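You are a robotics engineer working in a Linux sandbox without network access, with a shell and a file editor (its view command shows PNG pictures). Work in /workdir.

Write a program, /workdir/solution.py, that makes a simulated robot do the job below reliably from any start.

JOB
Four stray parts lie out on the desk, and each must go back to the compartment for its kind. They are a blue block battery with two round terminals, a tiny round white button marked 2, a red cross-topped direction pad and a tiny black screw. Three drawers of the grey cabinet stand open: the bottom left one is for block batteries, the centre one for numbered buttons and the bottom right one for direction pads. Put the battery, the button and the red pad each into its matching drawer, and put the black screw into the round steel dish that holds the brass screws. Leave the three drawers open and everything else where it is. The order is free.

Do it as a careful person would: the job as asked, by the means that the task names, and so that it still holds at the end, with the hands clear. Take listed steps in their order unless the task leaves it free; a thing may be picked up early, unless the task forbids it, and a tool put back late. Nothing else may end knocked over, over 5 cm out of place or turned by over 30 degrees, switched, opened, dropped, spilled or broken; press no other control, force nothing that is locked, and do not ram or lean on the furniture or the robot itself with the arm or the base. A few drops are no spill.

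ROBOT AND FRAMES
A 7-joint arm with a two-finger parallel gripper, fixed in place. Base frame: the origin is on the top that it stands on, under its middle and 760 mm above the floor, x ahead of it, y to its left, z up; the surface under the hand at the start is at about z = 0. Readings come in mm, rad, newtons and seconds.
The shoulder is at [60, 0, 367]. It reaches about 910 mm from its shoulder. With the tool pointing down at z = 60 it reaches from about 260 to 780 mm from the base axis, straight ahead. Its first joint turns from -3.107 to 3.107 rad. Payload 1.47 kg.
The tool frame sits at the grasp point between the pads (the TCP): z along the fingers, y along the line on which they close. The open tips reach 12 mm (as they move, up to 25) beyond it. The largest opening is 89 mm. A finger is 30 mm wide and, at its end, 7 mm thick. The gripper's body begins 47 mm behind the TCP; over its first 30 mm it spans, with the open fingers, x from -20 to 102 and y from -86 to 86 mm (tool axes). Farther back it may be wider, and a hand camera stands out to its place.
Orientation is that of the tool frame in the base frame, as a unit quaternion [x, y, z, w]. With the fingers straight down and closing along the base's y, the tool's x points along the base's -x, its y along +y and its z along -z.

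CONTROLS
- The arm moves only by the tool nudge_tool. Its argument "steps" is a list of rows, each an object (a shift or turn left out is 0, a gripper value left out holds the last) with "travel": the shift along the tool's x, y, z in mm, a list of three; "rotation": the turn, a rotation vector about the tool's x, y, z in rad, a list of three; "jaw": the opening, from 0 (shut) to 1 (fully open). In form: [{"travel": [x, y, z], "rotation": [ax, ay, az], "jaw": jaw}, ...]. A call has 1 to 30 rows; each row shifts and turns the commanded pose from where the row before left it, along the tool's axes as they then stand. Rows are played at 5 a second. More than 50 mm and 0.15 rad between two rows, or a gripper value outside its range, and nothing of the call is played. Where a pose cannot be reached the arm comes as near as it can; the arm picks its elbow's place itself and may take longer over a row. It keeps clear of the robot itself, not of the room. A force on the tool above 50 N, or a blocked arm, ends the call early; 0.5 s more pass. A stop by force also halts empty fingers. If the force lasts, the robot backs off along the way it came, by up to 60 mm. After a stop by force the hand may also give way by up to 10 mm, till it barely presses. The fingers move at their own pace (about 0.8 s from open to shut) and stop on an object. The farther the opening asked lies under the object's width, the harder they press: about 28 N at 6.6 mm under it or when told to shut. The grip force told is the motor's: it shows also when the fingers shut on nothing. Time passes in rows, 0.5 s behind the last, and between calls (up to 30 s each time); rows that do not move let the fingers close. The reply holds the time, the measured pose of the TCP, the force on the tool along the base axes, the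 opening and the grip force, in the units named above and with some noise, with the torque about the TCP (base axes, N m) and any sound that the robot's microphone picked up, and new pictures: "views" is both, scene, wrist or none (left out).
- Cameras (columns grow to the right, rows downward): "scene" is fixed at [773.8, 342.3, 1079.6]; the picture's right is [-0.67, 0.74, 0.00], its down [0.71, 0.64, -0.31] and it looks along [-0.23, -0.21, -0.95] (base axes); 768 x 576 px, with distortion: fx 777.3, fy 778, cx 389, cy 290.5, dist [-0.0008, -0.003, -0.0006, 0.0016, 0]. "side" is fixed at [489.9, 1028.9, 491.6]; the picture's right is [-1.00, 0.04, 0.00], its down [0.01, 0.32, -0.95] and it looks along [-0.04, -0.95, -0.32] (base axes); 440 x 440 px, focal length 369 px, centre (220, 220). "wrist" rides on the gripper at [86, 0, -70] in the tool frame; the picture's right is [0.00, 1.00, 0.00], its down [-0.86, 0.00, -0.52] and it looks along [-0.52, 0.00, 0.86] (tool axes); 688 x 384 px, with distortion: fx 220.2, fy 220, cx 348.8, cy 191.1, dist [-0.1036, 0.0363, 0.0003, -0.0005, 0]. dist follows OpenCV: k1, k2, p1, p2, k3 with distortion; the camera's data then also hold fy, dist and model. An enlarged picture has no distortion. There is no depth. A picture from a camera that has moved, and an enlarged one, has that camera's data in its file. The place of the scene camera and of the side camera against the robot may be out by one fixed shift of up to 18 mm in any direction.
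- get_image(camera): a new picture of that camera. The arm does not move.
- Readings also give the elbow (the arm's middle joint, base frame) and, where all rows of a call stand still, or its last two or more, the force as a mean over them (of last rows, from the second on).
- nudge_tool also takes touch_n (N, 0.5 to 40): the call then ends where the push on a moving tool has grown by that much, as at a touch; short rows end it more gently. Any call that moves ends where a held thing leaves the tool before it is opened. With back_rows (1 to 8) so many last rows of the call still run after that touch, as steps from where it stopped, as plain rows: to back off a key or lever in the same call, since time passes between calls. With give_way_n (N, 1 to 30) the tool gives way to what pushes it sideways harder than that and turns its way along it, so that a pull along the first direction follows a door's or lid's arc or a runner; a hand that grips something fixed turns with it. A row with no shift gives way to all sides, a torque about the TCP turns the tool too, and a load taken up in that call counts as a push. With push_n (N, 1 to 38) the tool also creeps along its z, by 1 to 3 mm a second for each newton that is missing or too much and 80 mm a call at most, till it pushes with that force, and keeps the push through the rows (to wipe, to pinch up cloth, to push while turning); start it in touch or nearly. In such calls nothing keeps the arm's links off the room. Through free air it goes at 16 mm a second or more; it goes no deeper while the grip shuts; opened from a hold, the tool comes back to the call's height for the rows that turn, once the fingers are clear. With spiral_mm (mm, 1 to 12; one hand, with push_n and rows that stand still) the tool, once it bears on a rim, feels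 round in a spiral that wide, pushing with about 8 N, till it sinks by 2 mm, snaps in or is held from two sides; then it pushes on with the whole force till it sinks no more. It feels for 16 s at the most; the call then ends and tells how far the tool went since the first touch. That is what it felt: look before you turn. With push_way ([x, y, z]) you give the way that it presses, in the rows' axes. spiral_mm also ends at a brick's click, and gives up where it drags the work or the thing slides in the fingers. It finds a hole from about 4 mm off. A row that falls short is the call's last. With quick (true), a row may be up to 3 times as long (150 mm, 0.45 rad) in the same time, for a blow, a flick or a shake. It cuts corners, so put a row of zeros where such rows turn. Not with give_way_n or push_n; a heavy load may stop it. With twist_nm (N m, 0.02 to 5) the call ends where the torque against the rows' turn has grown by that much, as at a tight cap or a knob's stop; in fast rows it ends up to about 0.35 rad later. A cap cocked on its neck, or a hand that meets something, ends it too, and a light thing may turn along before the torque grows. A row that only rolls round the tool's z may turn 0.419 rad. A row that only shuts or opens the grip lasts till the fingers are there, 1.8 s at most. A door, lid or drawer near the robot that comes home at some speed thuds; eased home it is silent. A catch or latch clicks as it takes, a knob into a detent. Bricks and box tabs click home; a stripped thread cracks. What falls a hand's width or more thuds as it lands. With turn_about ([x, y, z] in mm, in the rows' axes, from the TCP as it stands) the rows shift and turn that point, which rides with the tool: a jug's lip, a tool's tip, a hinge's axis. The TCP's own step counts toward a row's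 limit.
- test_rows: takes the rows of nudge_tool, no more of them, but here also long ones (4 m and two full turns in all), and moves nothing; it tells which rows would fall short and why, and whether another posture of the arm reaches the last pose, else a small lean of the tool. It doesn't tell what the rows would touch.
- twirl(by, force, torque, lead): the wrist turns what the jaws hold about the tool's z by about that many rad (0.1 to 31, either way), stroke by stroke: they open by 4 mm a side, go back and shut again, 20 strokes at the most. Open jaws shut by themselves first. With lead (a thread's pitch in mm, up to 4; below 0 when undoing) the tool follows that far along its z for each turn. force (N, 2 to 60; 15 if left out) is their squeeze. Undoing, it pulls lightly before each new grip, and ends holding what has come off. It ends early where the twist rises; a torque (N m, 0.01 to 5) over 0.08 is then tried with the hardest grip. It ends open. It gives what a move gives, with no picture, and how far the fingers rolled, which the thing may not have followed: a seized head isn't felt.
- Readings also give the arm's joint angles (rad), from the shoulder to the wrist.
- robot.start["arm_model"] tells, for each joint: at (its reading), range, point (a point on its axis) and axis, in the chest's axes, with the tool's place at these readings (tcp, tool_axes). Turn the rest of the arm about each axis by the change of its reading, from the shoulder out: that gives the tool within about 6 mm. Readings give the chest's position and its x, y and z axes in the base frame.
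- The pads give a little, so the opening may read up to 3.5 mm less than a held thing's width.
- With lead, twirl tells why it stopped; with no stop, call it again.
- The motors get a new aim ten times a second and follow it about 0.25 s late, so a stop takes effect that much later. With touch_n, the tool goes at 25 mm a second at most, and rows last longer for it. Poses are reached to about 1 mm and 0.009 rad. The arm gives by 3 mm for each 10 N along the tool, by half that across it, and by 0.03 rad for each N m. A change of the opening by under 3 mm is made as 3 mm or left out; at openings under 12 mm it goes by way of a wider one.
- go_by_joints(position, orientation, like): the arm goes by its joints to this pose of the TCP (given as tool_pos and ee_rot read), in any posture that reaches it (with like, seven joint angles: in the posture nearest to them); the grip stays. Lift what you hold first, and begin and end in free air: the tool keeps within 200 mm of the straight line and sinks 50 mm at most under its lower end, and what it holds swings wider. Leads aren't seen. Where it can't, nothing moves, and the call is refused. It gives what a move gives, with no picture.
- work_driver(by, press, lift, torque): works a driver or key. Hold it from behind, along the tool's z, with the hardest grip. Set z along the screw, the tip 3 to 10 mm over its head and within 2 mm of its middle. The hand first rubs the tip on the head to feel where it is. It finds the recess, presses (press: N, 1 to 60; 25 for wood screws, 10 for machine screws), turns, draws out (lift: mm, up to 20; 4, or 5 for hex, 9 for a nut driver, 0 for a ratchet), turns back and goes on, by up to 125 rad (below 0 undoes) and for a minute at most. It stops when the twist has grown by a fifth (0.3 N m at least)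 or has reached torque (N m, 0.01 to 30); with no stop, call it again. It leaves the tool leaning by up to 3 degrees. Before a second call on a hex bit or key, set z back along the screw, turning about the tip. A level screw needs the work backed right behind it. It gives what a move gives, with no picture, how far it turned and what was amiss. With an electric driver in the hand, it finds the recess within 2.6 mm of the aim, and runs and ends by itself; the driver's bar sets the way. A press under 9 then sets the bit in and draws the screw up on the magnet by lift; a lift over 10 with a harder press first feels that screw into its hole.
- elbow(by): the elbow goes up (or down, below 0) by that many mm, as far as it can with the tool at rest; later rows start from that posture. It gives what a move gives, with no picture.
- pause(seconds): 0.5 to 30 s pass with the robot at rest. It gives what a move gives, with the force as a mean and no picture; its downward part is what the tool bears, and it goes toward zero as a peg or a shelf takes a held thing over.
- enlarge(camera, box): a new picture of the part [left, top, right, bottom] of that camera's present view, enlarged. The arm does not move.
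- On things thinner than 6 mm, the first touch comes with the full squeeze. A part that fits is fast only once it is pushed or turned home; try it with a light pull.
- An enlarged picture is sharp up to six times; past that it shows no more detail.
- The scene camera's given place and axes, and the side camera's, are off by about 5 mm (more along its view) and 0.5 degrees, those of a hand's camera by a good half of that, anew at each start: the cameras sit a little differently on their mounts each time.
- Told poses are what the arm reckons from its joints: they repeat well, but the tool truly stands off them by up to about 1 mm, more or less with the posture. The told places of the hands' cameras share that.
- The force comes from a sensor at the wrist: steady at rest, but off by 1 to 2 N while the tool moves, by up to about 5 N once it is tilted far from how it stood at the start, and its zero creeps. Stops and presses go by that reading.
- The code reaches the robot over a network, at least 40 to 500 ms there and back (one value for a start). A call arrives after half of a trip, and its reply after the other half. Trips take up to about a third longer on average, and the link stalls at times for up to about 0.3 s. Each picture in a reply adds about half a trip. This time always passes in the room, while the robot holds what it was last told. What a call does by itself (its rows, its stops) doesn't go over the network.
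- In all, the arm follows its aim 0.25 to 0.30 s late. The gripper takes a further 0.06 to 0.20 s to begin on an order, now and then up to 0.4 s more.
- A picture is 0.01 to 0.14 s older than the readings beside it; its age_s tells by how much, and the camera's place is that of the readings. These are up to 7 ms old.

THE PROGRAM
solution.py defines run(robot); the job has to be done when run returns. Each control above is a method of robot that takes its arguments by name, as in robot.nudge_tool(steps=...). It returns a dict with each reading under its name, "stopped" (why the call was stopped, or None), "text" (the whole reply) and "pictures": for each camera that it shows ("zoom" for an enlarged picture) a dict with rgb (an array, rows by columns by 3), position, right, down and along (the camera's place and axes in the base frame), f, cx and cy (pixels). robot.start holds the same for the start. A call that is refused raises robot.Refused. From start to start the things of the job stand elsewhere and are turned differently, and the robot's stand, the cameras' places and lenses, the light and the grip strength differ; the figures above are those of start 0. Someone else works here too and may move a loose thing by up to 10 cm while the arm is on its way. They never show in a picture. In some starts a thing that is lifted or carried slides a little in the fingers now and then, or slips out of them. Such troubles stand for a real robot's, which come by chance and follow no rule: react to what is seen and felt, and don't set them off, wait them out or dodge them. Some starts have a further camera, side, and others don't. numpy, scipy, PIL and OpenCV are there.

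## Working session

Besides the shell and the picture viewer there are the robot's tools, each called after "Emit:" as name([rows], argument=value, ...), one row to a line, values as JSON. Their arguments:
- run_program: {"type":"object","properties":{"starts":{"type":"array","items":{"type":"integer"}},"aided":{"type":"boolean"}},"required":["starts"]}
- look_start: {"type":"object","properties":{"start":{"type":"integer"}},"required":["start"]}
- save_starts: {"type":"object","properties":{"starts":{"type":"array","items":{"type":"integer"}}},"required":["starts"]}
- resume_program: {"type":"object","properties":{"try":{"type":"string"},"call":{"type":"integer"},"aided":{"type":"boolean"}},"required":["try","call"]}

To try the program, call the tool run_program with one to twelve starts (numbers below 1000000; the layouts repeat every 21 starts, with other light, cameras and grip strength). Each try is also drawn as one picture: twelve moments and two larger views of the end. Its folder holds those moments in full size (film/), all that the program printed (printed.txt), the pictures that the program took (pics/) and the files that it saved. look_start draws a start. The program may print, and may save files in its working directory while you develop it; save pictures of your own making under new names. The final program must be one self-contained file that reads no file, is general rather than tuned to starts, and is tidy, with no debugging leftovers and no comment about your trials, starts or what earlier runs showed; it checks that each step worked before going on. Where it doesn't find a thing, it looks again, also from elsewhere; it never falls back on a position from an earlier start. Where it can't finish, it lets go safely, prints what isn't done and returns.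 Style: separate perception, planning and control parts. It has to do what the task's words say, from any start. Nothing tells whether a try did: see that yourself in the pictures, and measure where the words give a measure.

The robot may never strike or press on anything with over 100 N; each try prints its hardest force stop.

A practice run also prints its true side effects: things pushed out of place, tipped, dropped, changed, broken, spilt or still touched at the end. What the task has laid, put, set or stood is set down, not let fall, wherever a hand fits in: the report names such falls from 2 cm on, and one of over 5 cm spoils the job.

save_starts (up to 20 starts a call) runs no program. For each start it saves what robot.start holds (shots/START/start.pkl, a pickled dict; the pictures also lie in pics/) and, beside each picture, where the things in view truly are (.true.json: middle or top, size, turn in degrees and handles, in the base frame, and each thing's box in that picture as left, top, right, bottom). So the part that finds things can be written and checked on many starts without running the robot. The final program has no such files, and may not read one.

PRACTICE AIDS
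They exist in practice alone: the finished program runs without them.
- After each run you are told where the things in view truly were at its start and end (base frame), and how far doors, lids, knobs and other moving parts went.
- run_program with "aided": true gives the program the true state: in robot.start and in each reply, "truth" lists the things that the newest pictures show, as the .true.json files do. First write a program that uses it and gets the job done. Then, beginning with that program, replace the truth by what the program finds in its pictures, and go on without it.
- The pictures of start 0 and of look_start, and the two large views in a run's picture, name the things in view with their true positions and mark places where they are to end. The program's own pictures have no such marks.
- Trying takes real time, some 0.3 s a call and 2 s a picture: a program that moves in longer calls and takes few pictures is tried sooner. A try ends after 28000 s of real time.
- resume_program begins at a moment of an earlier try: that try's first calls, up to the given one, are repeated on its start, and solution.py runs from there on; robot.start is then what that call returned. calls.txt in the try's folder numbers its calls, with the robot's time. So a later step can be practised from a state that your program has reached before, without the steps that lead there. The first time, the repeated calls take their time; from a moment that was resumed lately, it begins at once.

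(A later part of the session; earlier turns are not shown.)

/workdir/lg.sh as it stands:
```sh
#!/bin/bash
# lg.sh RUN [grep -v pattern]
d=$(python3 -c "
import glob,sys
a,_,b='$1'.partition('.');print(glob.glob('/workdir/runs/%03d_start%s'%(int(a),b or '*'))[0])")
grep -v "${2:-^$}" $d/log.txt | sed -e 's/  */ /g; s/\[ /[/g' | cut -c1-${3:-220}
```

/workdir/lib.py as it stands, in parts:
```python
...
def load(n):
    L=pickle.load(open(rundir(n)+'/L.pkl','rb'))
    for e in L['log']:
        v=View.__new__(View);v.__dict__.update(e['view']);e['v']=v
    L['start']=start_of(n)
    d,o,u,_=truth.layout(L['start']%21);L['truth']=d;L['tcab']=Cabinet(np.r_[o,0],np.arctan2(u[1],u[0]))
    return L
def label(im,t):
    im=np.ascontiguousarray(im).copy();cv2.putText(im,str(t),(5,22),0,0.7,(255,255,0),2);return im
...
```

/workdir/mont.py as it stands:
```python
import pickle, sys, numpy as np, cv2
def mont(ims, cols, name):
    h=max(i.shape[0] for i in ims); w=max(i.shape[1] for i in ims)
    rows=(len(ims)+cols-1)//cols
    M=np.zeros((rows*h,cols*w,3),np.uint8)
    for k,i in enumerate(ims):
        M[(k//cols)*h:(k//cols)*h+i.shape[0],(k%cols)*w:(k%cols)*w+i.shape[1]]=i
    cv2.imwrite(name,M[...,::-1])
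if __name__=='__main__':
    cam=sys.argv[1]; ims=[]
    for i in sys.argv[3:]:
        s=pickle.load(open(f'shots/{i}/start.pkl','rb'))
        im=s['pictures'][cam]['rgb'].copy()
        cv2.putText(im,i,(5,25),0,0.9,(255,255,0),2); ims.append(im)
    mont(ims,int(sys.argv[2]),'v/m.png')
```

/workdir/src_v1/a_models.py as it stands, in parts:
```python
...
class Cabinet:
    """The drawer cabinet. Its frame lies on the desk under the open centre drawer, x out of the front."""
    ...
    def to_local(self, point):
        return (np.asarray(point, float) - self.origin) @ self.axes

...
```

```bash
cd /workdir; for s in 89 98 116 105 111 110; do echo == $s; ./lg.sh 39.$s '^$' 400 | awk '/PRINT battery: put away/{exit} {print}' | grep -E "plan_transfer|stopped|test_rows" | sed 's/, Route.*\] / /; s/ F \[.*\] q \[[^]]*\]//' | cut -c1-150; done; cat > fin.py <<'E'
# last picture of each place after a part went in
from lib import *
ims=[]
for run in sys.argv[1:]:
    L=load(run); last={}
    for e in L['log']:
        if e['tag']=='retake':
            p=Cabinet(*e['cab']).to_local(e['v'].position)
            last['dish' if p[0]>120 or abs(p[1])>200 else 'bat' if p[1]<-58 else 'pad' if p[1]>58 else 'btn']=e['v'].rgb
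    for k in('bat','btn','pad','dish'):
        im=last.get(k,np.zeros((384,688,3),np.uint8)); im=np.clip(im*(80/max(np.median(im),20)),0,255).astype(np.uint8) if k!='dish' else im
        ims.append(label(cv2.resize(im[:,100:600],(340,260)),run+' '+k))
mont(ims,4,'v/m.png')
E
python3 fin.py 39.116 39.105 39.111 39.110
```

```text
== 89
 plan_transfer None 7.7s
 plan_transfer [Rel(b19 o0 w 26 gtilt 5 gcost 0 at [280. 170. 23.] [-44. -0. 5.] drop 14 h 0 sink 3 hang -3 cost 0) 12.1s
 #55 nudge 6 3.5 [279.4 171. 67.7] w 26.3 stopped in row 5: the force on the tool changed by as much as was asked; the commanded pos 
 plan_transfer [Rel(b11 o0 w 18 gtilt -50 gcost 11 at [53. -107. 56.] [3. -3. -54.] drop 35 h 20 sink 10 hang 15 cost 38) 10.5s
 plan_transfer [Rel(b11 o0 w 18 gtilt -50 gcost 11 at [53. -107. 56.] [3. -3. -54.] drop 35 h 20 sink 10 hang 15 cost 38) 11.0s
 #103 nudge 11 2.5 [62.7 -104.8 85.5] w 17.6 stopped in row 11: the force on the tool changed by as much as was asked; the commanded po 
== 98
 plan_transfer [Rel(b19 o-8 w 26 gtilt 65 gcost 24 at [13. -130. 58.] [-179. 1. 62.] drop 37 h 23 sink 16 hang 18 cost 48) 7.1s
 #60 nudge 17 2.5 [27.2 -129.1 70.3] w 26.5 stopped in row 17: the force on the tool changed by as much as was asked; the commanded po 
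== 116
 plan_transfer None 7.8s
 plan_transfer [Rel(b19 o0 w 26 gtilt 0 gcost 0 at [350. 160. 23.] [-151. 0. -0.] drop 14 h 0 sink 4 hang -4 cost 0) 12.7s
 plan_transfer [Rel(b19 o0 w 26 gtilt 0 gcost 0 at [350. 160. 23.] [-151. 0. -0.] drop 14 h 0 sink 4 hang -4 cost 0) 13.3s
 #61 nudge 6 3.5 [349.5 160. 51.5] w 26.2 stopped in row 6: the force on the tool changed by as much as was asked; the commanded pos 
 plan_transfer [Rel(b11 o0 w 18 gtilt 55 gcost 18 at [52. -103. 61.] [-172. -4. 59.] drop 40 h 25 sink 9 hang 21 cost 58) 11.0s
== 105
 plan_transfer None 7.9s
 plan_transfer [Rel(b19 o0 w 26 gtilt 0 gcost 1 at [330. 150. 23.] [-154. 0. -0.] drop 14 h 0 sink 4 hang -4 cost 1) 12.2s
 #55 nudge 6 3.5 [329.8 149.7 50.8] w 26.4 stopped in row 6: the force on the tool changed by as much as was asked; the commanded pos 
 plan_transfer [Rel(b11 o0 w 18 gtilt -50 gcost 9 at [53. -105. 58.] [5. 0. -54.] drop 37 h 22 sink 11 hang 17 cost 37) 10.4s
== 111
 plan_transfer None 7.8s
 plan_transfer [Rel(b19 o0 w 18 gtilt 0 gcost 0 at [250. 80. 23.] [-165. 0. -0.] drop 14 h 0 sink 4 hang -4 cost 0) 12.6s
 #60 nudge 5 2.5 [249.7 80.2 51.2] w 17.6 stopped in row 2: the force on the tool changed by as much as was asked; the commanded pos 
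 plan_transfer [Rel(b11 o0 w 26 gtilt 25 gcost 9 at [42. -106. 64.] [-91. -4. 21.] drop 43 h 28 sink 32 hang 23 cost 41) 10.2s
 #88 nudge 16 2.5 [45.7 -106.2 86.8] w 26.2 stopped in row 4: the force on the tool changed by as much as was asked; the commanded pos 
== 110
 plan_transfer None 7.8s
 plan_transfer [Rel(b19 o0 w 26 gtilt 5 gcost 0 at [280. 170. 23.] [-193. 0. 5.] drop 14 h 0 sink 3 hang -3 cost 0) 12.6s
 #56 nudge 17 [280.3 165.1 85.1] w 0.0 stopped in row 16: the held thing left the tool; the commanded pose is now the measured on 
 plan_transfer [Rel(b11 o0 w 26 gtilt 25 gcost 9 at [41. -107. 66.] [-92. -4. 21.] drop 45 h 30 sink 33 hang 24 cost 40) 10.3s
 #73 nudge 5 [278.7 139.8 95.4] w 0.0 stopped in row 5: the held thing left the tool; the commanded pose is now the measured one 
 plan_transfer [Rel(b19 o24 w 26 gtilt -20 gcost 7 at [45. -102. 67.] [-177. 2. 66.] drop 46 h 31 sink 10 hang 27 cost 54) 9.4s
 #99 nudge 19 [214.7 90.9 78.3] w 0.0 stopped in row 8: the held thing left the tool; the commanded pose is now the measured one 
 plan_transfer [Rel(b19 o24 w 26 gtilt -20 gcost 7 at [44. -102. 66.] [-177. 2. 66.] drop 45 h 30 sink 9 hang 26 cost 53) 8.5s
 #130 nudge 10 2.5 [64.1 -100.3 88.2] w 26.4 stopped in row 9: the force on the tool changed by as much as was asked; the commanded pos 
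```

View /workdir/v/m.png

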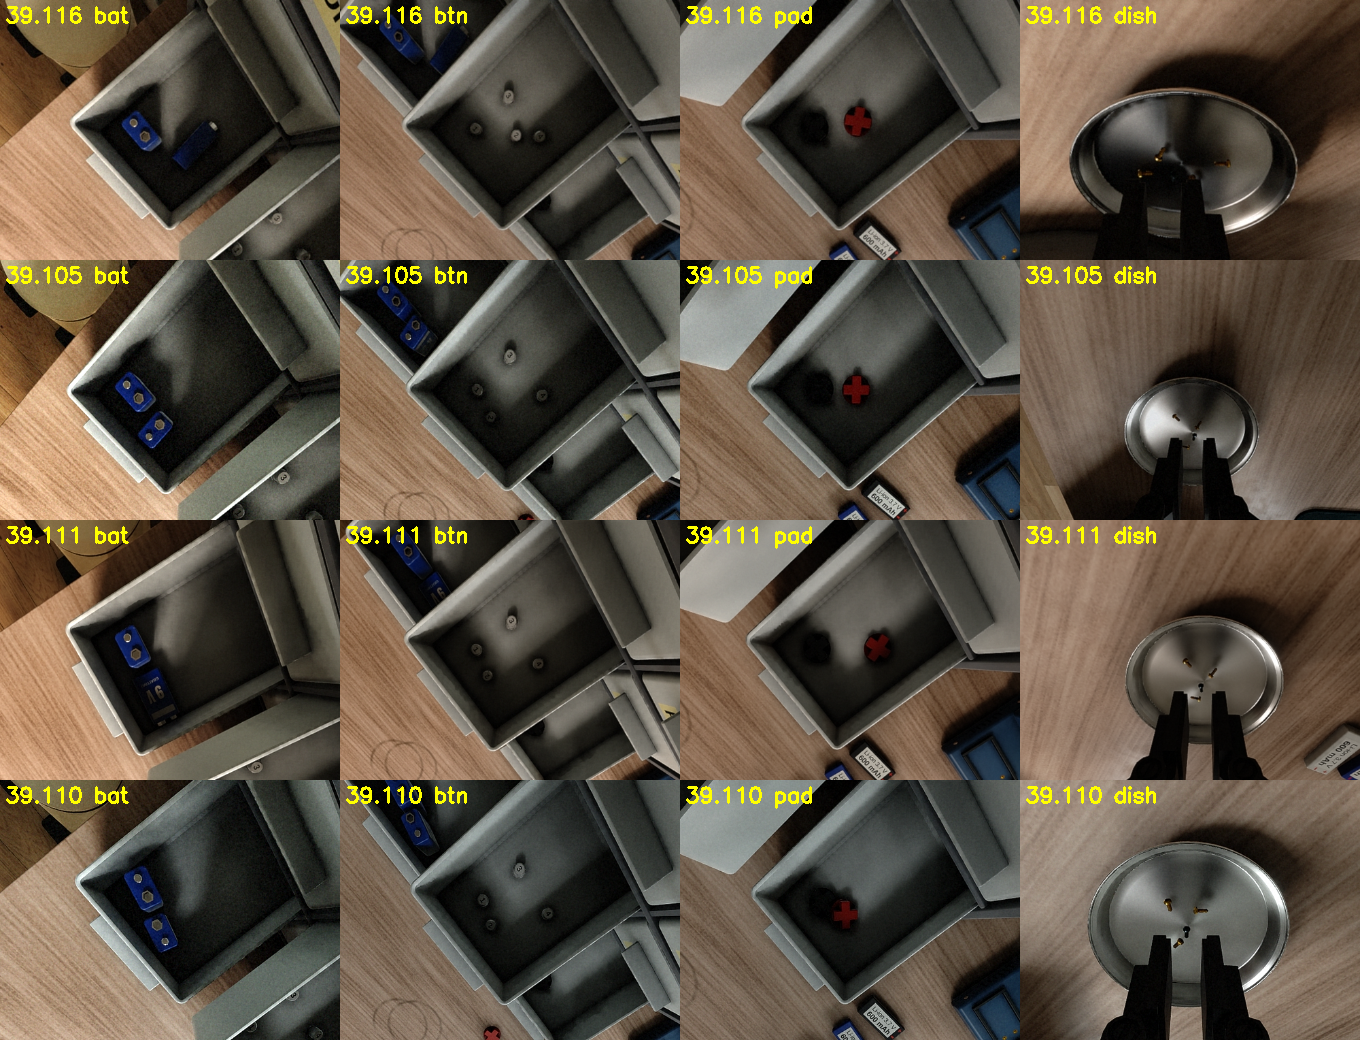

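Emit:
run_program(starts=[101,102,103,104,106,107,108,109,112,113,114,115])

```text
start 101: the program ran to its end; ended at 391 s after 155 calls; force stops 0; side effects: none; picture: runs/040_start101/film.png
truly, at the start (base frame, mm): block battery middle [721.0, -173.0, 24.0], turned 85.0 degrees; bottom left spares cabinet drawer inside top [701.0, -472.0, 12.0], turned 180.0 degrees; face button middle [528.0, -194.0, 5.0], turned -7.0 degrees; middle middle spares cabinet drawer inside top [585.0, -472.0, 89.0], turned 180.0 degrees; red direction pad middle [336.0, -270.0, 4.0], turned -63.0 degrees; bottom right spares cabinet drawer inside top [469.0, -472.0, 12.0], turned 180.0 degrees; screw dish middle [212.0, -120.0, 12.0], turned 110.0 degrees; blue spare shell middle [340.0, -577.0, 620.0], turned 180.0 degrees; black spare shell middle [530.0, -577.0, 620.0], turned 180.0 degrees; soda crystals tub middle [130.0, -578.0, 664.0], turned 180.0 degrees; top right spares cabinet drawer middle [469.0, -590.0, 184.0], slid to 0.0 (shut 0.0, open 125.0); isopropyl alcohol spray trigger middle [157.0, -574.0, 180.0], turned to -0.0 degrees (shut 0.0, open 20.0)
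truly, at the end (base frame, mm): block battery middle [694.0, -444.0, 36.0], turned 80.0 degrees; face button middle [582.0, -450.0, 94.0], turned 69.0 degrees; middle middle spares cabinet drawer inside top [585.0, -472.0, 89.0], turned 180.0 degrees; red direction pad middle [469.0, -474.0, 16.0], turned 111.0 degrees; bottom right spares cabinet drawer inside top [469.0, -472.0, 12.0], turned 180.0 degrees; small screw middle [215.0, -135.0, 16.0], turned 149.0 degrees; screw dish middle [212.0, -120.0, 12.0], turned 110.0 degrees; brass screw middle [223.0, -119.0, 16.0], turned 44.0 degrees; brass screw middle [199.0, -122.0, 16.0], turned 164.0 degrees; brass screw middle [218.0, -102.0, 16.0], turned -66.0 degrees; white cell pack middle [352.0, -321.0, 5.0], turned -177.0 degrees; blue cell pack middle [356.0, -363.0, 5.0], turned 175.0 degrees; blue pry tool middle [120.0, -341.0, 4.0], turned -173.0 degrees; black cell pack middle [360.0, -405.0, 5.0], turned -174.0 degrees
truly, parts that move: top right spares cabinet drawer slides from 0 (shut) to 125 (open) mm: 0 at the start, 0 to 0 on the way, 0 at the end; isopropyl alcohol spray trigger turns from 0 (shut) to 20 (open) degrees: -0 at the start, -0 to -0 on the way, -0 at the end; bottom right spares cabinet drawer slides from 0 (shut) to 125 (open) mm: 120 at the start, 120 to 120 on the way, 120 at the end; middle middle spares cabinet drawer slides from 0 (shut) to 125 (open) mm: 120 at the start, 120 to 120 on the way, 120 at the end; bottom left spares cabinet drawer slides from 0 (shut) to 125 (open) mm: 120 at the start, 120 to 120.5 on the way, 120.5 at the end; left trigger turns from 0 (shut) to 18 (open) degrees: -0 at the start, -0 to -0 on the way, -0 at the end; charge key slides from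 0 (shut) to 2 (open) mm: -0 at the start, -0 to -0 on the way, -0 at the end; top middle spares cabinet drawer slides from 0 (shut) to 125 (open) mm: 0 at the start, 0 to 0 on the way, 0 at the end
battery: put away
button: put away
pad: put away
screw: put away
all four parts are put away
cpu 67

start 102: the program ran to its end; ended at 735 s after 289 calls; force stops 0; side effects: none; picture: runs/040_start102/film.png
truly, at the start (base frame, mm): block battery middle [689.0, 17.0, 24.0], turned -74.0 degrees; bottom left spares cabinet drawer inside top [794.0, 127.0, 12.0], turned -135.0 degrees; face button middle [498.0, 161.0, 5.0], turned 136.0 degrees; red direction pad middle [460.0, 61.0, 4.0], turned 39.0 degrees; bottom right spares cabinet drawer inside top [630.0, -37.0, 12.0], turned -135.0 degrees; screw dish middle [279.0, 184.0, 12.0], turned -56.0 degrees; repair card middle [361.0, 389.0, 0.0], turned -135.0 degrees
truly, at the end (base frame, mm): block battery middle [794.0, 143.0, 36.0], turned -37.0 degrees; red direction pad middle [626.0, -53.0, 16.0], turned -159.0 degrees; small screw middle [277.0, 184.0, 16.0], turned -140.0 degrees; screw dish middle [279.0, 184.0, 12.0], turned -56.0 degrees; brass screw middle [268.0, 180.0, 16.0], turned -122.0 degrees; brass screw middle [291.0, 189.0, 16.0], turned -2.0 degrees; brass screw middle [280.0, 202.0, 16.0], turned -72.0 degrees; brass screw middle [277.0, 165.0, 16.0], turned 128.0 degrees; repair card middle [361.0, 389.0, 0.0], turned -135.0 degrees; white cell pack middle [441.0, -13.0, 5.0], turned -132.0 degrees; blue cell pack middle [473.0, -40.0, 5.0], turned -140.0 degrees; black cell pack middle [506.0, -67.0, 5.0], turned -129.0 degrees; open ink pad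 middle [530.0, 417.0, 6.0], turned -135.0 degrees; rubber stamp middle [474.0, 502.0, 39.0], turned -135.0 degrees; blue pry tool middle [291.0, -191.0, 4.0], turned -128.0 degrees; bottom right spares cabinet drawer middle [630.0, -37.0, 30.0], slid to 118.1 (shut 0.0, open 125.0)
truly, parts that move: top right spares cabinet drawer slides from 0 (shut) to 125 (open) mm: 0 at the start, 0 to 0 on the way, 0 at the end; middle middle spares cabinet drawer slides from 0 (shut) to 125 (open) mm: 120 at the start, 11.4 to 120 on the way, 117.9 at the end; bottom right spares cabinet drawer slides from 0 (shut) to 125 (open) mm: 120 at the start, 12.8 to 120.1 on the way, 118.1 at the end; middle right spares cabinet drawer slides from 0 (shut) to 125 (open) mm: 0 at the start, 0 to 0 on the way, 0 at the end; isopropyl alcohol spray trigger turns from 0 (shut) to 20 (open) degrees: -0 at the start, -0 to -0 on the way, -0 at the end; charge key slides from 0 (shut) to 2 (open) mm: -0 at the start, -0 to -0 on the way, -0 at the end; top middle spares cabinet drawer slides from 0 (shut) to 125 (open) mm: 0 at the start, 0 to 0 on the way, 0 at the end; bottom left spares cabinet drawer slides from 0 (shut) to 125 (open) mm: 120 at the start, 120 to 120 on the way, 120 at the end
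battery: it cannot be carried straight from where it lies
battery: put away
button: put away
pad: put away
screw: put away
all four parts are put away
cpu 109

start 103: the program ran to its end; ended at 447 s after 198 calls; force stops 0; side effects: none; picture: runs/040_start103/film.png
truly, at the start (base frame, mm): block battery middle [539.0, 327.0, 24.0], turned 111.0 degrees; bottom left spares cabinet drawer inside top [794.0, 127.0, 12.0], turned -135.0 degrees; face button middle [344.0, 170.0, 5.0], turned 43.0 degrees; middle middle spares cabinet drawer inside top [712.0, 45.0, 89.0], turned -135.0 degrees; red direction pad middle [471.0, 54.0, 4.0], turned 78.0 degrees; bottom right spares cabinet drawer inside top [630.0, -37.0, 12.0], turned -135.0 degrees; screw dish middle [262.0, 89.0, 12.0], turned 68.0 degrees; top right spares cabinet drawer middle [713.0, -121.0, 184.0], slid to 0.0 (shut 0.0, open 125.0); face button middle [696.0, 29.0, 94.0], turned -135.0 degrees; middle middle spares cabinet drawer middle [711.0, 46.0, 107.0], slid to 120.0 (shut 0.0, open 125.0); white cell pack middle [441.0, -13.0, 5.0], turned -132.0 degrees; isopropyl alcohol spray trigger middle [482.0, -330.0, 180.0], turned to -0.0 degrees (shut 0.0, open 20.0); blue cell pack middle [473.0, -40.0, 5.0], turned -140.0 degrees; face button middle [699.0, 89.0, 94.0], turned -135.0 degrees; top middle spares cabinet drawer middle [795.0, -39.0, 184.0], slid to 0.0 (shut 0.0, open 125.0); middle right spares cabinet drawer middle [713.0, -121.0, 107.0], slid to 0.0 (shut 0.0, open 125.0)
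truly, at the end (base frame, mm): block battery middle [806.0, 134.0, 36.0], turned -34.0 degrees; bottom left spares cabinet drawer inside top [794.0, 127.0, 12.0], turned -135.0 degrees; face button middle [694.0, 66.0, 94.0], turned 119.0 degrees; middle middle spares cabinet drawer inside top [712.0, 45.0, 89.0], turned -135.0 degrees; red direction pad middle [602.0, -27.0, 16.0], turned 106.0 degrees; bottom right spares cabinet drawer inside top [630.0, -37.0, 12.0], turned -135.0 degrees; small screw middle [272.0, 88.0, 16.0], turned 50.0 degrees; screw dish middle [262.0, 89.0, 12.0], turned 68.0 degrees; brass screw middle [270.0, 83.0, 16.0], turned 2.0 degrees; brass screw middle [278.0, 98.0, 16.0], turned -108.0 degrees; brass screw middle [250.0, 96.0, 16.0], turned 122.0 degrees; brass screw middle [246.0, 80.0, 16.0], turned 52.0 degrees; white cell pack middle [441.0, -13.0, 5.0], turned -132.0 degrees; blue cell pack middle [473.0, -40.0, 5.0], turned -140.0 degrees; blue pry tool middle [291.0, -191.0, 4.0], turned -128.0 degrees; black cell pack middle [506.0, -67.0, 5.0], turned -129.0 degrees
truly, parts that move: top right spares cabinet drawer slides from 0 (shut) to 125 (open) mm: 0 at the start, 0 to 0 on the way, 0 at the end; middle middle spares cabinet drawer slides from 0 (shut) to 125 (open) mm: 120 at the start, 120 to 120 on the way, 120 at the end; isopropyl alcohol spray trigger turns from 0 (shut) to 20 (open) degrees: -0 at the start, -0 to -0 on the way, -0 at the end; top middle spares cabinet drawer slides from 0 (shut) to 125 (open) mm: 0 at the start, 0 to 0 on the way, 0 at the end; middle right spares cabinet drawer slides from 0 (shut) to 125 (open) mm: 0 at the start, 0 to 0 on the way, 0 at the end; charge key slides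 from 0 (shut) to 2 (open) mm: -0 at the start, -0 to -0 on the way, -0 at the end; bottom right spares cabinet drawer slides from 0 (shut) to 125 (open) mm: 120 at the start, 120 to 120 on the way, 120 at the end; bottom left spares cabinet drawer slides from 0 (shut) to 125 (open) mm: 120 at the start, 119.6 to 120 on the way, 119.6 at the end
battery: put away
button: put away
pad: put away
screw: the part slipped out of the fingers
screw: put away
all four parts are put away
cpu 98

start 104: the program ran to its end; ended at 351 s after 156 calls; force stops 0; side effects: none; picture: runs/040_start104/film.png
truly, at the start (base frame, mm): block battery middle [474.0, 349.0, 24.0], turned -89.0 degrees; bottom left spares cabinet drawer inside top [829.0, 233.0, 12.0], turned -135.0 degrees; face button middle [392.0, 178.0, 5.0], turned 84.0 degrees; middle middle spares cabinet drawer inside top [747.0, 151.0, 89.0], turned -135.0 degrees; red direction pad middle [472.0, 173.0, 4.0], turned -137.0 degrees; bottom right spares cabinet drawer inside top [665.0, 69.0, 12.0], turned -135.0 degrees; screw dish middle [221.0, 140.0, 12.0], turned -172.0 degrees; blue spare shell middle [648.0, -97.0, 620.0], turned -135.0 degrees; soda crystals tub middle [501.0, -246.0, 664.0], turned -135.0 degrees; isopropyl alcohol spray trigger middle [517.0, -224.0, 180.0], turned to -0.0 degrees (shut 0.0, open 20.0); black spare shell middle [783.0, 38.0, 620.0], turned -135.0 degrees; top right spares cabinet drawer middle [749.0, -15.0, 184.0], slid to 0.0 (shut 0.0, open 125.0); charge key middle [516.0, -114.0, 27.0], slid to -0.0 (shut 0.0, open 2.0); cell charger plug middle [678.0, -225.0, 140.0], turned -135.0 degrees; isopropyl alcohol spray middle [539.0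, -246.0, 112.0], turned -45.0 degrees
truly, at the end (base frame, mm): block battery middle [795.0, 259.0, 36.0], turned -127.0 degrees; bottom left spares cabinet drawer inside top [829.0, 233.0, 12.0], turned -135.0 degrees; face button middle [728.0, 173.0, 94.0], turned 180.0 degrees; middle middle spares cabinet drawer inside top [747.0, 151.0, 89.0], turned -135.0 degrees; red direction pad middle [664.0, 75.0, 16.0], turned -37.0 degrees; bottom right spares cabinet drawer inside top [665.0, 69.0, 12.0], turned -135.0 degrees; small screw middle [222.0, 141.0, 16.0], turned -163.0 degrees; screw dish middle [221.0, 140.0, 12.0], turned -172.0 degrees; brass screw middle [222.0, 152.0, 16.0], turned 122.0 degrees; brass screw middle [204.0, 150.0, 16.0], turned 12.0 degrees; brass screw middle [220.0, 126.0, 16.0], turned -118.0 degrees; blue pry tool middle [326.0, -85.0, 4.0], turned -128.0 degrees; white cell pack middle [476.0, 93.0, 5.0], turned -132.0 degrees; silver-faced rumble motor middle [233.0, -136.0, 12.0], turned -139.0 degrees; pouch battery middle [207.0, -143.0, 13.0], turned -107.0 degrees; blue cell pack middle [508.0, 66.0, 5.0], turned -140.0 degrees
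truly, parts that move: isopropyl alcohol spray trigger turns from 0 (shut) to 20 (open) degrees: -0 at the start, -0 to -0 on the way, -0 at the end; top right spares cabinet drawer slides from 0 (shut) to 125 (open) mm: 0 at the start, 0 to 0 on the way, 0 at the end; charge key slides from 0 (shut) to 2 (open) mm: -0 at the start, -0 to -0 on the way, -0 at the end; bottom right spares cabinet drawer slides from 0 (shut) to 125 (open) mm: 120 at the start, 120 to 120 on the way, 120 at the end; store key slides from 0 (shut) to 2 (open) mm: -0 at the start, -0 to -0 on the way, -0 at the end; middle middle spares cabinet drawer slides from 0 (shut) to 125 (open) mm: 120 at the start, 120 to 120 on the way, 120 at the end; bottom left spares cabinet drawer slides from 0 (shut) to 125 (open) mm: 120 at the start, 120 to 120 on the way, 120 at the end; top middle spares cabinet drawer slides from 0 (shut) to 125 (open) mm: 0 at the start, 0 to 0 on the way, 0 at the end
battery: put away
button: put away
pad: put away
screw: put away
all four parts are put away
cpu 69

start 106: the program ran to its end; ended at 368 s after 160 calls; force stops 0; side effects: none; picture: runs/040_start106/film.png
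truly, at the start (base frame, mm): block battery middle [609.0, 420.0, 24.0], turned 47.0 degrees; bottom left spares cabinet drawer inside top [829.0, 162.0, 12.0], turned -135.0 degrees; face button middle [426.0, 216.0, 5.0], turned 54.0 degrees; middle middle spares cabinet drawer inside top [747.0, 80.0, 89.0], turned -135.0 degrees; red direction pad middle [489.0, 96.0, 4.0], turned 9.0 degrees; bottom right spares cabinet drawer inside top [665.0, -2.0, 12.0], turned -135.0 degrees; screw dish middle [189.0, 158.0, 12.0], turned -23.0 degrees
truly, at the end (base frame, mm): block battery middle [838.0, 137.0, 25.0], turned 99.0 degrees; bottom left spares cabinet drawer inside top [829.0, 163.0, 12.0], turned -135.0 degrees; face button middle [719.0, 108.0, 94.0], turned 148.0 degrees; middle middle spares cabinet drawer inside top [747.0, 80.0, 89.0], turned -135.0 degrees; red direction pad middle [665.0, -16.0, 16.0], turned 120.0 degrees; bottom right spares cabinet drawer inside top [665.0, -2.0, 12.0], turned -135.0 degrees; small screw middle [185.0, 173.0, 16.0], turned 110.0 degrees; screw dish middle [189.0, 158.0, 12.0], turned -23.0 degrees; brass screw middle [197.0, 170.0, 16.0], turned 31.0 degrees; brass screw middle [178.0, 173.0, 16.0], turned -157.0 degrees; brass screw middle [183.0, 150.0, 16.0], turned -89.0 degrees; brass screw middle [198.0, 141.0, 16.0], turned 161.0 degrees; repair card middle [396.0, 424.0, 0.0], turned -135.0 degrees; white cell pack middle [476.0, 22.0, 5.0], turned -132.0 degrees; blue cell pack middle [508.0, -5.0, 5.0], turned -140.0 degrees
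truly, parts that move: top right spares cabinet drawer slides from 0 (shut) to 125 (open) mm: 0 at the start, 0 to 0 on the way, 0 at the end; bottom right spares cabinet drawer slides from 0 (shut) to 125 (open) mm: 120 at the start, 120 to 120 on the way, 120 at the end; middle middle spares cabinet drawer slides from 0 (shut) to 125 (open) mm: 120 at the start, 120 to 120 on the way, 120 at the end; isopropyl alcohol spray trigger turns from 0 (shut) to 20 (open) degrees: -0 at the start, -0 to -0 on the way, -0 at the end; bottom left spares cabinet drawer slides from 0 (shut) to 125 (open) mm: 120 at the start, 120 to 120.1 on the way, 120.1 at the end; top left spares cabinet drawer slides from 0 (shut) to 125 (open) mm: 0 at the start, 0 to 0 on the way, 0 at the end; left trigger turns from 0 (shut) to 18 (open) degrees: -0 at the start, -0 to -0 on the way, -0 at the end; top middle spares cabinet drawer slides from 0 (shut) to 125 (open) mm: 0 at the start, 0 to 0 on the way, 0 at the end
battery: put away
button: put away
pad: put away
screw: put away
all four parts are put away
cpu 69

start 107: the program ran to its end; ended at 380 s after 155 calls; force stops 0; side effects: none; picture: runs/040_start107/film.png
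truly, at the start (base frame, mm): block battery middle [508.0, 274.0, 24.0], turned 33.0 degrees; face button middle [380.0, 235.0, 5.0], turned 30.0 degrees; red direction pad middle [466.0, 185.0, 4.0], turned 152.0 degrees; bottom right spares cabinet drawer inside top [630.0, 34.0, 12.0], turned -135.0 degrees; screw dish middle [320.0, 128.0, 12.0], turned 2.0 degrees; isopropyl alcohol spray trigger middle [482.0, -260.0, 180.0], turned to -0.0 degrees (shut 0.0, open 20.0); white cell pack middle [441.0, 57.0, 5.0], turned -132.0 degrees; blue cell pack middle [473.0, 31.0, 5.0], turned -140.0 degrees; top right spares cabinet drawer middle [713.0, -50.0, 184.0], slid to 0.0 (shut 0.0, open 125.0); black cell pack middle [506.0, 4.0, 5.0], turned -129.0 degrees; charge key middle [481.0, -150.0, 27.0], slid to -0.0 (shut 0.0, open 2.0); blue pry tool middle [291.0, -121.0, 4.0], turned -128.0 degrees; store key middle [500.0, -169.0, 27.0], slid to -0.0 (shut 0.0, open 2.0); bottom right spares cabinet drawer middle [629.0, 35.0, 30.0], slid to 120.0 (shut 0.0, open 125.0); cell charger middle [527.0, -145.0, 29.0], turned -135.0 degrees; middle middle spares cabinet drawer middle [711.0, 117.0, 107.0], slid to 120.0 (shut 0.0, open 125.0)
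truly, at the end (base frame, mm): block battery middle [801.0, 212.0, 36.0], turned 146.0 degrees; face button middle [684.0, 144.0, 94.0], turned 120.0 degrees; red direction pad middle [643.0, 45.0, 16.0], turned -43.0 degrees; small screw middle [321.0, 129.0, 16.0], turned -93.0 degrees; screw dish middle [320.0, 128.0, 12.0], turned 2.0 degrees; brass screw middle [322.0, 141.0, 16.0], turned 55.0 degrees; brass screw middle [335.0, 116.0, 16.0], turned -175.0 degrees; brass screw middle [318.0, 117.0, 16.0], turned -65.0 degrees; white cell pack middle [441.0, 57.0, 5.0], turned -132.0 degrees; blue cell pack middle [473.0, 31.0, 5.0], turned -140.0 degrees; black cell pack middle [506.0, 4.0, 5.0], turned -129.0 degrees; blue pry tool middle [291.0, -121.0, 4.0], turned -128.0 degrees; bottom right spares cabinet drawer middle [629.0, 35.0, 30.0], slid to 120.0 (shut 0.0, open 125.0); charge key middle [481.0, -150.0, 27.0], slid to -0.0 (shut 0.0, open 2.0); silver-faced rumble motor middle [198.0, -171.0, 12.0], turned -139.0 degrees; repair card middle [361.0, 460.0, 0.0], turned -135.0 degrees
truly, parts that move: isopropyl alcohol spray trigger turns from 0 (shut) to 20 (open) degrees: -0 at the start, -0 to -0 on the way, -0 at the end; top right spares cabinet drawer slides from 0 (shut) to 125 (open) mm: 0 at the start, 0 to 0 on the way, 0 at the end; charge key slides from 0 (shut) to 2 (open) mm: -0 at the start, -0 to -0 on the way, -0 at the end; store key slides from 0 (shut) to 2 (open) mm: -0 at the start, -0 to -0 on the way, -0 at the end; bottom right spares cabinet drawer slides from 0 (shut) to 125 (open) mm: 120 at the start, 120 to 120 on the way, 120 at the end; middle middle spares cabinet drawer slides from 0 (shut) to 125 (open) mm: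 120 at the start, 120 to 120 on the way, 120 at the end; middle right spares cabinet drawer slides from 0 (shut) to 125 (open) mm: 0 at the start, 0 to 0 on the way, 0 at the end; bottom left spares cabinet drawer slides from 0 (shut) to 125 (open) mm: 120 at the start, 120 to 120 on the way, 120 at the end
battery: put away
button: put away
pad: put away
screw: put away
all four parts are put away
cpu 70

start 108: the program ran to its end; ended at 604 s after 267 calls; force stops 0; side effects: none; picture: runs/040_start108/film.png
truly, at the start (base frame, mm): block battery middle [510.0, 392.0, 24.0], turned -146.0 degrees; bottom left spares cabinet drawer inside top [794.0, 198.0, 12.0], turned -135.0 degrees; face button middle [491.0, 272.0, 5.0], turned 60.0 degrees; middle middle spares cabinet drawer inside top [712.0, 116.0, 89.0], turned -135.0 degrees; red direction pad middle [408.0, 110.0, 4.0], turned -49.0 degrees; bottom right spares cabinet drawer inside top [630.0, 34.0, 12.0], turned -135.0 degrees; screw dish middle [168.0, 189.0, 12.0], turned 47.0 degrees
truly, at the end (base frame, mm): block battery middle [807.0, 207.0, 20.0], turned -139.0 degrees; bottom left spares cabinet drawer inside top [795.0, 197.0, 12.0], turned -135.0 degrees; face button middle [691.0, 135.0, 94.0], turned 142.0 degrees; middle middle spares cabinet drawer inside top [712.0, 116.0, 89.0], turned -135.0 degrees; red direction pad middle [612.0, 44.0, 16.0], turned -136.0 degrees; bottom right spares cabinet drawer inside top [630.0, 34.0, 12.0], turned -135.0 degrees; small screw middle [171.0, 193.0, 16.0], turned -157.0 degrees; screw dish middle [168.0, 189.0, 12.0], turned 47.0 degrees; brass screw middle [187.0, 191.0, 16.0], turned -129.0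 degrees; brass screw middle [173.0, 180.0, 16.0], turned -19.0 degrees; brass screw middle [159.0, 200.0, 16.0], turned 101.0 degrees; brass screw middle [150.0, 186.0, 16.0], turned 31.0 degrees
truly, parts that move: middle middle spares cabinet drawer slides from 0 (shut) to 125 (open) mm: 120 at the start, 120 to 120 on the way, 120 at the end; bottom right spares cabinet drawer slides from 0 (shut) to 125 (open) mm: 120 at the start, 120 to 120 on the way, 120 at the end; top right spares cabinet drawer slides from 0 (shut) to 125 (open) mm: 0 at the start, 0 to 0 on the way, 0 at the end; bottom left spares cabinet drawer slides from 0 (shut) to 125 (open) mm: 120 at the start, 115.3 to 120 on the way, 118.7 at the end; top left spares cabinet drawer slides from 0 (shut) to 125 (open) mm: 0 at the start, 0 to 0 on the way, 0 at the end; isopropyl alcohol spray trigger turns from 0 (shut) to 20 (open) degrees: -0 at the start, -0 to -0 on the way, -0 at the end; left trigger turns from 0 (shut) to 18 (open) degrees: -0 at the start, -0 to -0 on the way, -0 at the end; middle left spares cabinet drawer slides from 0 (shut) to 125 (open) mm: 0 at the start, 0 to 0 on the way, 0 at the end
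battery: the part slipped out of the fingers
battery: the part slipped out of the fingers
battery: it cannot be carried straight from where it lies
battery: the part slipped out of the fingers
battery: put away
button: put away
pad: the part slipped out of the fingers
pad: put away
screw: put away
all four parts are put away
cpu 138

start 109: the program ran to its end; ended at 541 s after 245 calls; force stops 0; side effects: none; picture: runs/040_start109/film.png
truly, at the start (base frame, mm): block battery middle [711.0, 412.0, 24.0], turned 114.0 degrees; bottom left spares cabinet drawer inside top [829.0, 233.0, 12.0], turned -135.0 degrees; face button middle [482.0, 294.0, 5.0], turned 41.0 degrees; middle middle spares cabinet drawer inside top [747.0, 151.0, 89.0], turned -135.0 degrees; red direction pad middle [543.0, 133.0, 4.0], turned 136.0 degrees; bottom right spares cabinet drawer inside top [665.0, 69.0, 12.0], turned -135.0 degrees; screw dish middle [156.0, 243.0, 12.0], turned 25.0 degrees; blue spare shell middle [648.0, -97.0, 620.0], turned -135.0 degrees
truly, at the end (base frame, mm): block battery middle [790.0, 246.0, 25.0], turned -82.0 degrees; bottom left spares cabinet drawer inside top [828.0, 234.0, 12.0], turned -135.0 degrees; face button middle [723.0, 171.0, 94.0], turned 165.0 degrees; middle middle spares cabinet drawer inside top [747.0, 151.0, 89.0], turned -135.0 degrees; red direction pad middle [651.0, 76.0, 16.0], turned 2.0 degrees; bottom right spares cabinet drawer inside top [665.0, 69.0, 12.0], turned -135.0 degrees; small screw middle [166.0, 248.0, 18.0], turned 31.0 degrees; screw dish middle [156.0, 243.0, 12.0], turned 25.0 degrees; brass screw middle [175.0, 238.0, 16.0], turned -152.0 degrees;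 brass screw middle [153.0, 256.0, 16.0], turned 78.0 degrees; brass screw middle [158.0, 232.0, 16.0], turned -42.0 degrees
truly, parts that move: isopropyl alcohol spray trigger turns from 0 (shut) to 20 (open) degrees: -0 at the start, -0 to -0 on the way, -0 at the end; top right spares cabinet drawer slides from 0 (shut) to 125 (open) mm: 0 at the start, 0 to 0 on the way, 0 at the end; charge key slides from 0 (shut) to 2 (open) mm: -0 at the start, -0 to -0 on the way, -0 at the end; bottom right spares cabinet drawer slides from 0 (shut) to 125 (open) mm: 120 at the start, 120 to 120 on the way, 120 at the end; store key slides from 0 (shut) to 2 (open) mm: -0 at the start, -0 to -0 on the way, -0 at the end; middle middle spares cabinet drawer slides from 0 (shut) to 125 (open) mm: 120 at the start, 120 to 120 on the way, 120 at the end; bottom left spares cabinet drawer slides from 0 (shut) to 125 (open) mm: 120 at the start, 120 to 121.8 on the way, 121.8 at the end; left trigger turns from 0 (shut) to 18 (open) degrees: -0 at the start, -0 to -0 on the way, -0 at the end
battery: the part slipped out of the fingers
battery: it cannot be carried straight from where it lies
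battery: the part slipped out of the fingers
battery: put away
button: the part slipped out of the fingers
button: put away
pad: put away
screw: put away
all four parts are put away
cpu 122

start 112: the program ran to its end; ended at 348 s after 156 calls; force stops 0; side effects: none; picture: runs/040_start112/film.png
truly, at the start (base frame, mm): block battery middle [675.0, 339.0, 24.0], turned -19.0 degrees; bottom left spares cabinet drawer inside top [794.0, 198.0, 12.0], turned -135.0 degrees; face button middle [380.0, 178.0, 5.0], turned -121.0 degrees; middle middle spares cabinet drawer inside top [712.0, 116.0, 89.0], turned -135.0 degrees; red direction pad middle [496.0, 168.0, 4.0], turned 90.0 degrees; bottom right spares cabinet drawer inside top [630.0, 34.0, 12.0], turned -135.0 degrees; screw dish middle [221.0, 192.0, 12.0], turned 99.0 degrees; blue spare shell middle [613.0, -132.0, 620.0], turned -135.0 degrees; isopropyl alcohol spray trigger middle [482.0, -260.0, 180.0], turned to -0.0 degrees (shut 0.0, open 20.0); black spare shell middle [747.0, 2.0, 620.0], turned -135.0 degrees; top right spares cabinet drawer middle [713.0, -50.0, 184.0], slid to 0.0 (shut 0.0, open 125.0)
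truly, at the end (base frame, mm): block battery middle [801.0, 205.0, 36.0], turned -34.0 degrees; bottom left spares cabinet drawer inside top [794.0, 198.0, 12.0], turned -135.0 degrees; face button middle [692.0, 135.0, 94.0], turned -35.0 degrees; middle middle spares cabinet drawer inside top [712.0, 116.0, 89.0], turned -135.0 degrees; red direction pad middle [608.0, 53.0, 16.0], turned 166.0 degrees; bottom right spares cabinet drawer inside top [630.0, 34.0, 12.0], turned -135.0 degrees; small screw middle [220.0, 195.0, 16.0], turned 77.0 degrees; screw dish middle [221.0, 192.0, 12.0], turned 99.0 degrees; brass screw middle [232.0, 191.0, 16.0], turned 33.0 degrees; brass screw middle [208.0, 192.0, 16.0], turned 153.0 degrees; brass screw middle [213.0, 176.0, 16.0], turned 83.0 degrees; white cell pack middle [441.0, 57.0, 5.0], turned -132.0 degrees; blue cell pack middle [473.0, 31.0, 5.0], turned -140.0 degrees; repair card middle [361.0, 460.0, 0.0], turned -135.0 degrees; blue pry tool middle [291.0, -121.0, 4.0], turned -128.0 degrees; black cell pack middle [506.0, 4.0, 5.0], turned -129.0 degrees
truly, parts that move: isopropyl alcohol spray trigger turns from 0 (shut) to 20 (open) degrees: -0 at the start, -0 to -0 on the way, -0 at the end; top right spares cabinet drawer slides from 0 (shut) to 125 (open) mm: 0 at the start, 0 to 0 on the way, 0 at the end; bottom right spares cabinet drawer slides from 0 (shut) to 125 (open) mm: 120 at the start, 120 to 120 on the way, 120 at the end; middle middle spares cabinet drawer slides from 0 (shut) to 125 (open) mm: 120 at the start, 120 to 120 on the way, 120 at the end; bottom left spares cabinet drawer slides from 0 (shut) to 125 (open) mm: 120 at the start, 119.7 to 120 on the way, 119.7 at the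 end; top left spares cabinet drawer slides from 0 (shut) to 125 (open) mm: 0 at the start, 0 to 0 on the way, 0 at the end; top middle spares cabinet drawer slides from 0 (shut) to 125 (open) mm: 0 at the start, 0 to 0 on the way, 0 at the end; charge key slides from 0 (shut) to 2 (open) mm: -0 at the start, -0 to -0 on the way, -0 at the end
battery: put away
button: put away
pad: put away
screw: put away
all four parts are put away
cpu 68

start 113: the program ran to its end; ended at 530 s after 216 calls; force stops 0; side effects: none; picture: runs/040_start113/film.png
truly, at the start (base frame, mm): block battery middle [577.0, 324.0, 24.0], turned 171.0 degrees; face button middle [443.0, 231.0, 5.0], turned -11.0 degrees; red direction pad middle [493.0, 124.0, 4.0], turned -51.0 degrees; bottom right spares cabinet drawer inside top [665.0, -2.0, 12.0], turned -135.0 degrees; screw dish middle [372.0, 112.0, 12.0], turned -49.0 degrees; soda crystals tub middle [501.0, -317.0, 664.0], turned -135.0 degrees; blue spare shell middle [648.0, -168.0, 620.0], turned -135.0 degrees; isopropyl alcohol spray trigger middle [517.0, -295.0, 180.0], turned to -0.0 degrees (shut 0.0, open 20.0); wireless mouse box middle [352.0, -465.0, 705.0], turned -135.0 degrees; left trigger middle [286.0, -266.0, 40.0], turned to -0.0 degrees (shut 0.0, open 18.0); pad tester plug middle [543.0, -430.0, 140.0], turned -135.0 degrees; isopropyl alcohol spray middle [539.0, -317.0, 112.0], turned -45.0 degrees
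truly, at the end (base frame, mm): block battery middle [836.0, 178.0, 36.0], turned -134.0 degrees; face button middle [725.0, 102.0, 94.0], turned 65.0 degrees; red direction pad middle [642.0, 17.0, 16.0], turned 23.0 degrees; small screw middle [369.0, 111.0, 16.0], turned -51.0 degrees; screw dish middle [372.0, 112.0, 12.0], turned -49.0 degrees; brass screw middle [362.0, 107.0, 16.0], turned -115.0 degrees; brass screw middle [372.0, 93.0, 16.0], turned 135.0 degrees; brass screw middle [371.0, 129.0, 16.0], turned -65.0 degrees; brass screw middle [384.0, 119.0, 16.0], turned 5.0 degrees; white cell pack middle [476.0, 22.0, 5.0], turned -132.0 degrees; blue cell pack middle [508.0, -5.0, 5.0], turned -140.0 degrees; black cell pack middle [541.0, -32.0, 5.0], turned -129.0 degrees; blue pry tool middle [326.0, -156.0, 4.0], turned -128.0 degrees; bottom right spares cabinet drawer middle [664.0, -1.0, 30.0], slid to 120.0 (shut 0.0, open 125.0); repair card middle [396.0, 424.0, 0.0], turned -135.0 degrees; charge key middle [516.0, -185.0, 27.0], slid to -0.0 (shut 0.0, open 2.0)
truly, parts that move: isopropyl alcohol spray trigger turns from 0 (shut) to 20 (open) degrees: -0 at the start, -0 to -0 on the way, -0 at the end; left trigger turns from 0 (shut) to 18 (open) degrees: -0 at the start, -0 to -0 on the way, -0 at the end; top right spares cabinet drawer slides from 0 (shut) to 125 (open) mm: 0 at the start, 0 to 0 on the way, 0 at the end; bottom right spares cabinet drawer slides from 0 (shut) to 125 (open) mm: 120 at the start, 120 to 120 on the way, 120 at the end; charge key slides from 0 (shut) to 2 (open) mm: -0 at the start, -0 to -0 on the way, -0 at the end; middle middle spares cabinet drawer slides from 0 (shut) to 125 (open) mm: 120 at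 the start, 120 to 120 on the way, 120 at the end; store key slides from 0 (shut) to 2 (open) mm: -0 at the start, -0 to -0 on the way, -0 at the end; bottom left spares cabinet drawer slides from 0 (shut) to 125 (open) mm: 120 at the start, 118.8 to 120 on the way, 119 at the end
battery: the part slipped out of the fingers
battery: the part slipped out of the fingers
battery: put away
button: put away
pad: put away
screw: put away
all four parts are put away
cpu 103

start 114: the program ran to its end; ended at 488 s after 212 calls; force stops 0; side effects: none; picture: runs/040_start114/film.png
truly, at the start (base frame, mm): block battery middle [564.0, 316.0, 24.0], turned -14.0 degrees; face button middle [455.0, 244.0, 5.0], turned 14.0 degrees; red direction pad middle [511.0, 108.0, 4.0], turned 135.0 degrees; bottom right spares cabinet drawer inside top [665.0, -2.0, 12.0], turned -135.0 degrees; screw dish middle [351.0, 80.0, 12.0], turned 43.0 degrees; isopropyl alcohol spray trigger middle [517.0, -295.0, 180.0], turned to -0.0 degrees (shut 0.0, open 20.0); white cell pack middle [476.0, 22.0, 5.0], turned -132.0 degrees
truly, at the end (base frame, mm): block battery middle [834.0, 179.0, 36.0], turned -40.0 degrees; bottom left spares cabinet drawer inside top [829.0, 162.0, 12.0], turned -135.0 degrees; face button middle [723.0, 110.0, 94.0], turned 109.0 degrees; middle middle spares cabinet drawer inside top [747.0, 80.0, 89.0], turned -135.0 degrees; red direction pad middle [653.0, -4.0, 16.0], turned -42.0 degrees; small screw middle [362.0, 75.0, 16.0], turned 39.0 degrees; screw dish middle [351.0, 80.0, 12.0], turned 43.0 degrees; brass screw middle [357.0, 70.0, 16.0], turned -23.0 degrees; brass screw middle [344.0, 91.0,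 16.0], turned 97.0 degrees; brass screw middle [371.0, 81.0, 16.0], turned -133.0 degrees; brass screw middle [334.0, 79.0, 16.0], turned 27.0 degrees; white cell pack middle [476.0, 22.0, 5.0], turned -132.0 degrees; blue cell pack middle [508.0, -5.0, 5.0], turned -140.0 degrees; black cell pack middle [541.0, -32.0, 5.0], turned -129.0 degrees; blue pry tool middle [326.0, -156.0, 4.0], turned -128.0 degrees; charge key middle [516.0, -185.0, 27.0], slid to -0.0 (shut 0.0, open 2.0)
truly, parts that move: isopropyl alcohol spray trigger turns from 0 (shut) to 20 (open) degrees: -0 at the start, -0 to -0 on the way, -0 at the end; top right spares cabinet drawer slides from 0 (shut) to 125 (open) mm: 0 at the start, 0 to 0 on the way, 0 at the end; bottom right spares cabinet drawer slides from 0 (shut) to 125 (open) mm: 120 at the start, 120 to 120 on the way, 120 at the end; middle middle spares cabinet drawer slides from 0 (shut) to 125 (open) mm: 120 at the start, 120 to 120 on the way, 120 at the end; charge key slides from 0 (shut) to 2 (open) mm: -0 at the start, -0 to -0 on the way, -0 at the end; store key slides from 0 (shut) to 2 (open) mm: -0 at the start, -0 to -0 on the way, -0 at the end; bottom left spares cabinet drawer slides from 0 (shut) to 125 (open) mm: 120 at the start, 119.8 to 120 on the way, 119.8 at the end; top left spares cabinet drawer slides from 0 (shut) to 125 (open) mm: 0 at the start, 0 to 0 on the way, 0 at the end
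battery: put away
button: the fingers closed to 0.0 mm instead of 10 mm
button: the part slipped out of the fingers
button: put away
pad: the part slipped out of the fingers
pad: put away
screw: put away
all four parts are put away
cpu 99

start 115: the program ran to its end; ended at 355 s after 153 calls; force stops 0; side effects: none; picture: runs/040_start115/film.png
truly, at the start (base frame, mm): block battery middle [637.0, 328.0, 24.0], turned 162.0 degrees; face button middle [414.0, 293.0, 5.0], turned -1.0 degrees; red direction pad middle [450.0, 144.0, 4.0], turned -175.0 degrees; bottom right spares cabinet drawer inside top [630.0, 34.0, 12.0], turned -135.0 degrees; screw dish middle [286.0, 283.0, 12.0], turned 39.0 degrees; isopropyl alcohol spray trigger middle [482.0, -260.0, 180.0], turned to -0.0 degrees (shut 0.0, open 20.0); charge key middle [481.0, -150.0, 27.0], slid to -0.0 (shut 0.0, open 2.0); soda crystals tub middle [465.0, -281.0, 664.0], turned -135.0 degrees; top right spares cabinet drawer middle [713.0, -50.0, 184.0], slid to 0.0 (shut 0.0, open 125.0); store key middle [500.0, -169.0, 27.0], slid to -0.0 (shut 0.0, open 2.0); blue cell pack middle [473.0, 31.0, 5.0], turned -140.0 degrees; white cell pack middle [441.0, 57.0, 5.0], turned -132.0 degrees; blue pry tool middle [291.0, -121.0, 4.0], turned -128.0 degrees; black cell pack middle [506.0, 4.0, 5.0], turned -129.0 degrees; isopropyl alcohol spray middle [504.0, -281.0, 112.0], turned -45.0 degrees; cell charger middle [527.0, -145.0, 29.0], turned -135.0 degrees
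truly, at the end (base frame, mm): block battery middle [792.0, 210.0, 36.0], turned 135.0 degrees; face button middle [693.0, 135.0, 94.0], turned 78.0 degrees; red direction pad middle [611.0, 35.0, 16.0], turned -58.0 degrees; small screw middle [285.0, 281.0, 16.0], turned 163.0 degrees; screw dish middle [286.0, 283.0, 12.0], turned 39.0 degrees; brass screw middle [290.0, 273.0, 16.0], turned -27.0 degrees; brass screw middle [279.0, 295.0, 16.0], turned 93.0 degrees; brass screw middle [305.0, 283.0, 16.0], turned -137.0 degrees; repair card middle [361.0, 460.0, 0.0], turned -135.0 degrees; white cell pack middle [441.0, 57.0, 5.0], turned -132.0 degrees; blue cell pack middle [473.0, 31.0, 5.0], turned -140.0 degrees; open ink pad middle [530.0, 488.0, 6.0], turned -135.0 degrees; rubber stamp middle [474.0, 573.0, 39.0], turned -135.0 degrees; black cell pack middle [506.0, 4.0, 5.0], turned -129.0 degrees; blue pry tool middle [291.0, -121.0, 4.0], turned -128.0 degrees; bottom right spares cabinet drawer middle [629.0, 35.0, 30.0], slid to 120.0 (shut 0.0, open 125.0)
truly, parts that move: isopropyl alcohol spray trigger turns from 0 (shut) to 20 (open) degrees: -0 at the start, -0 to -0 on the way, -0 at the end; charge key slides from 0 (shut) to 2 (open) mm: -0 at the start, -0 to -0 on the way, -0 at the end; top right spares cabinet drawer slides from 0 (shut) to 125 (open) mm: 0 at the start, 0 to 0 on the way, 0 at the end; store key slides from 0 (shut) to 2 (open) mm: -0 at the start, -0 to -0 on the way, -0 at the end; left trigger turns from 0 (shut) to 18 (open) degrees: -0 at the start, -0 to -0 on the way, -0 at the end; bottom right spares cabinet drawer slides from 0 (shut) to 125 (open) mm: 120 at the start, 120 to 120 on the way, 120 at the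 end; middle middle spares cabinet drawer slides from 0 (shut) to 125 (open) mm: 120 at the start, 120 to 120 on the way, 120 at the end; middle right spares cabinet drawer slides from 0 (shut) to 125 (open) mm: 0 at the start, 0 to 0 on the way, 0 at the end
battery: put away
button: put away
pad: put away
screw: put away
all four parts are put away
cpu 70
```

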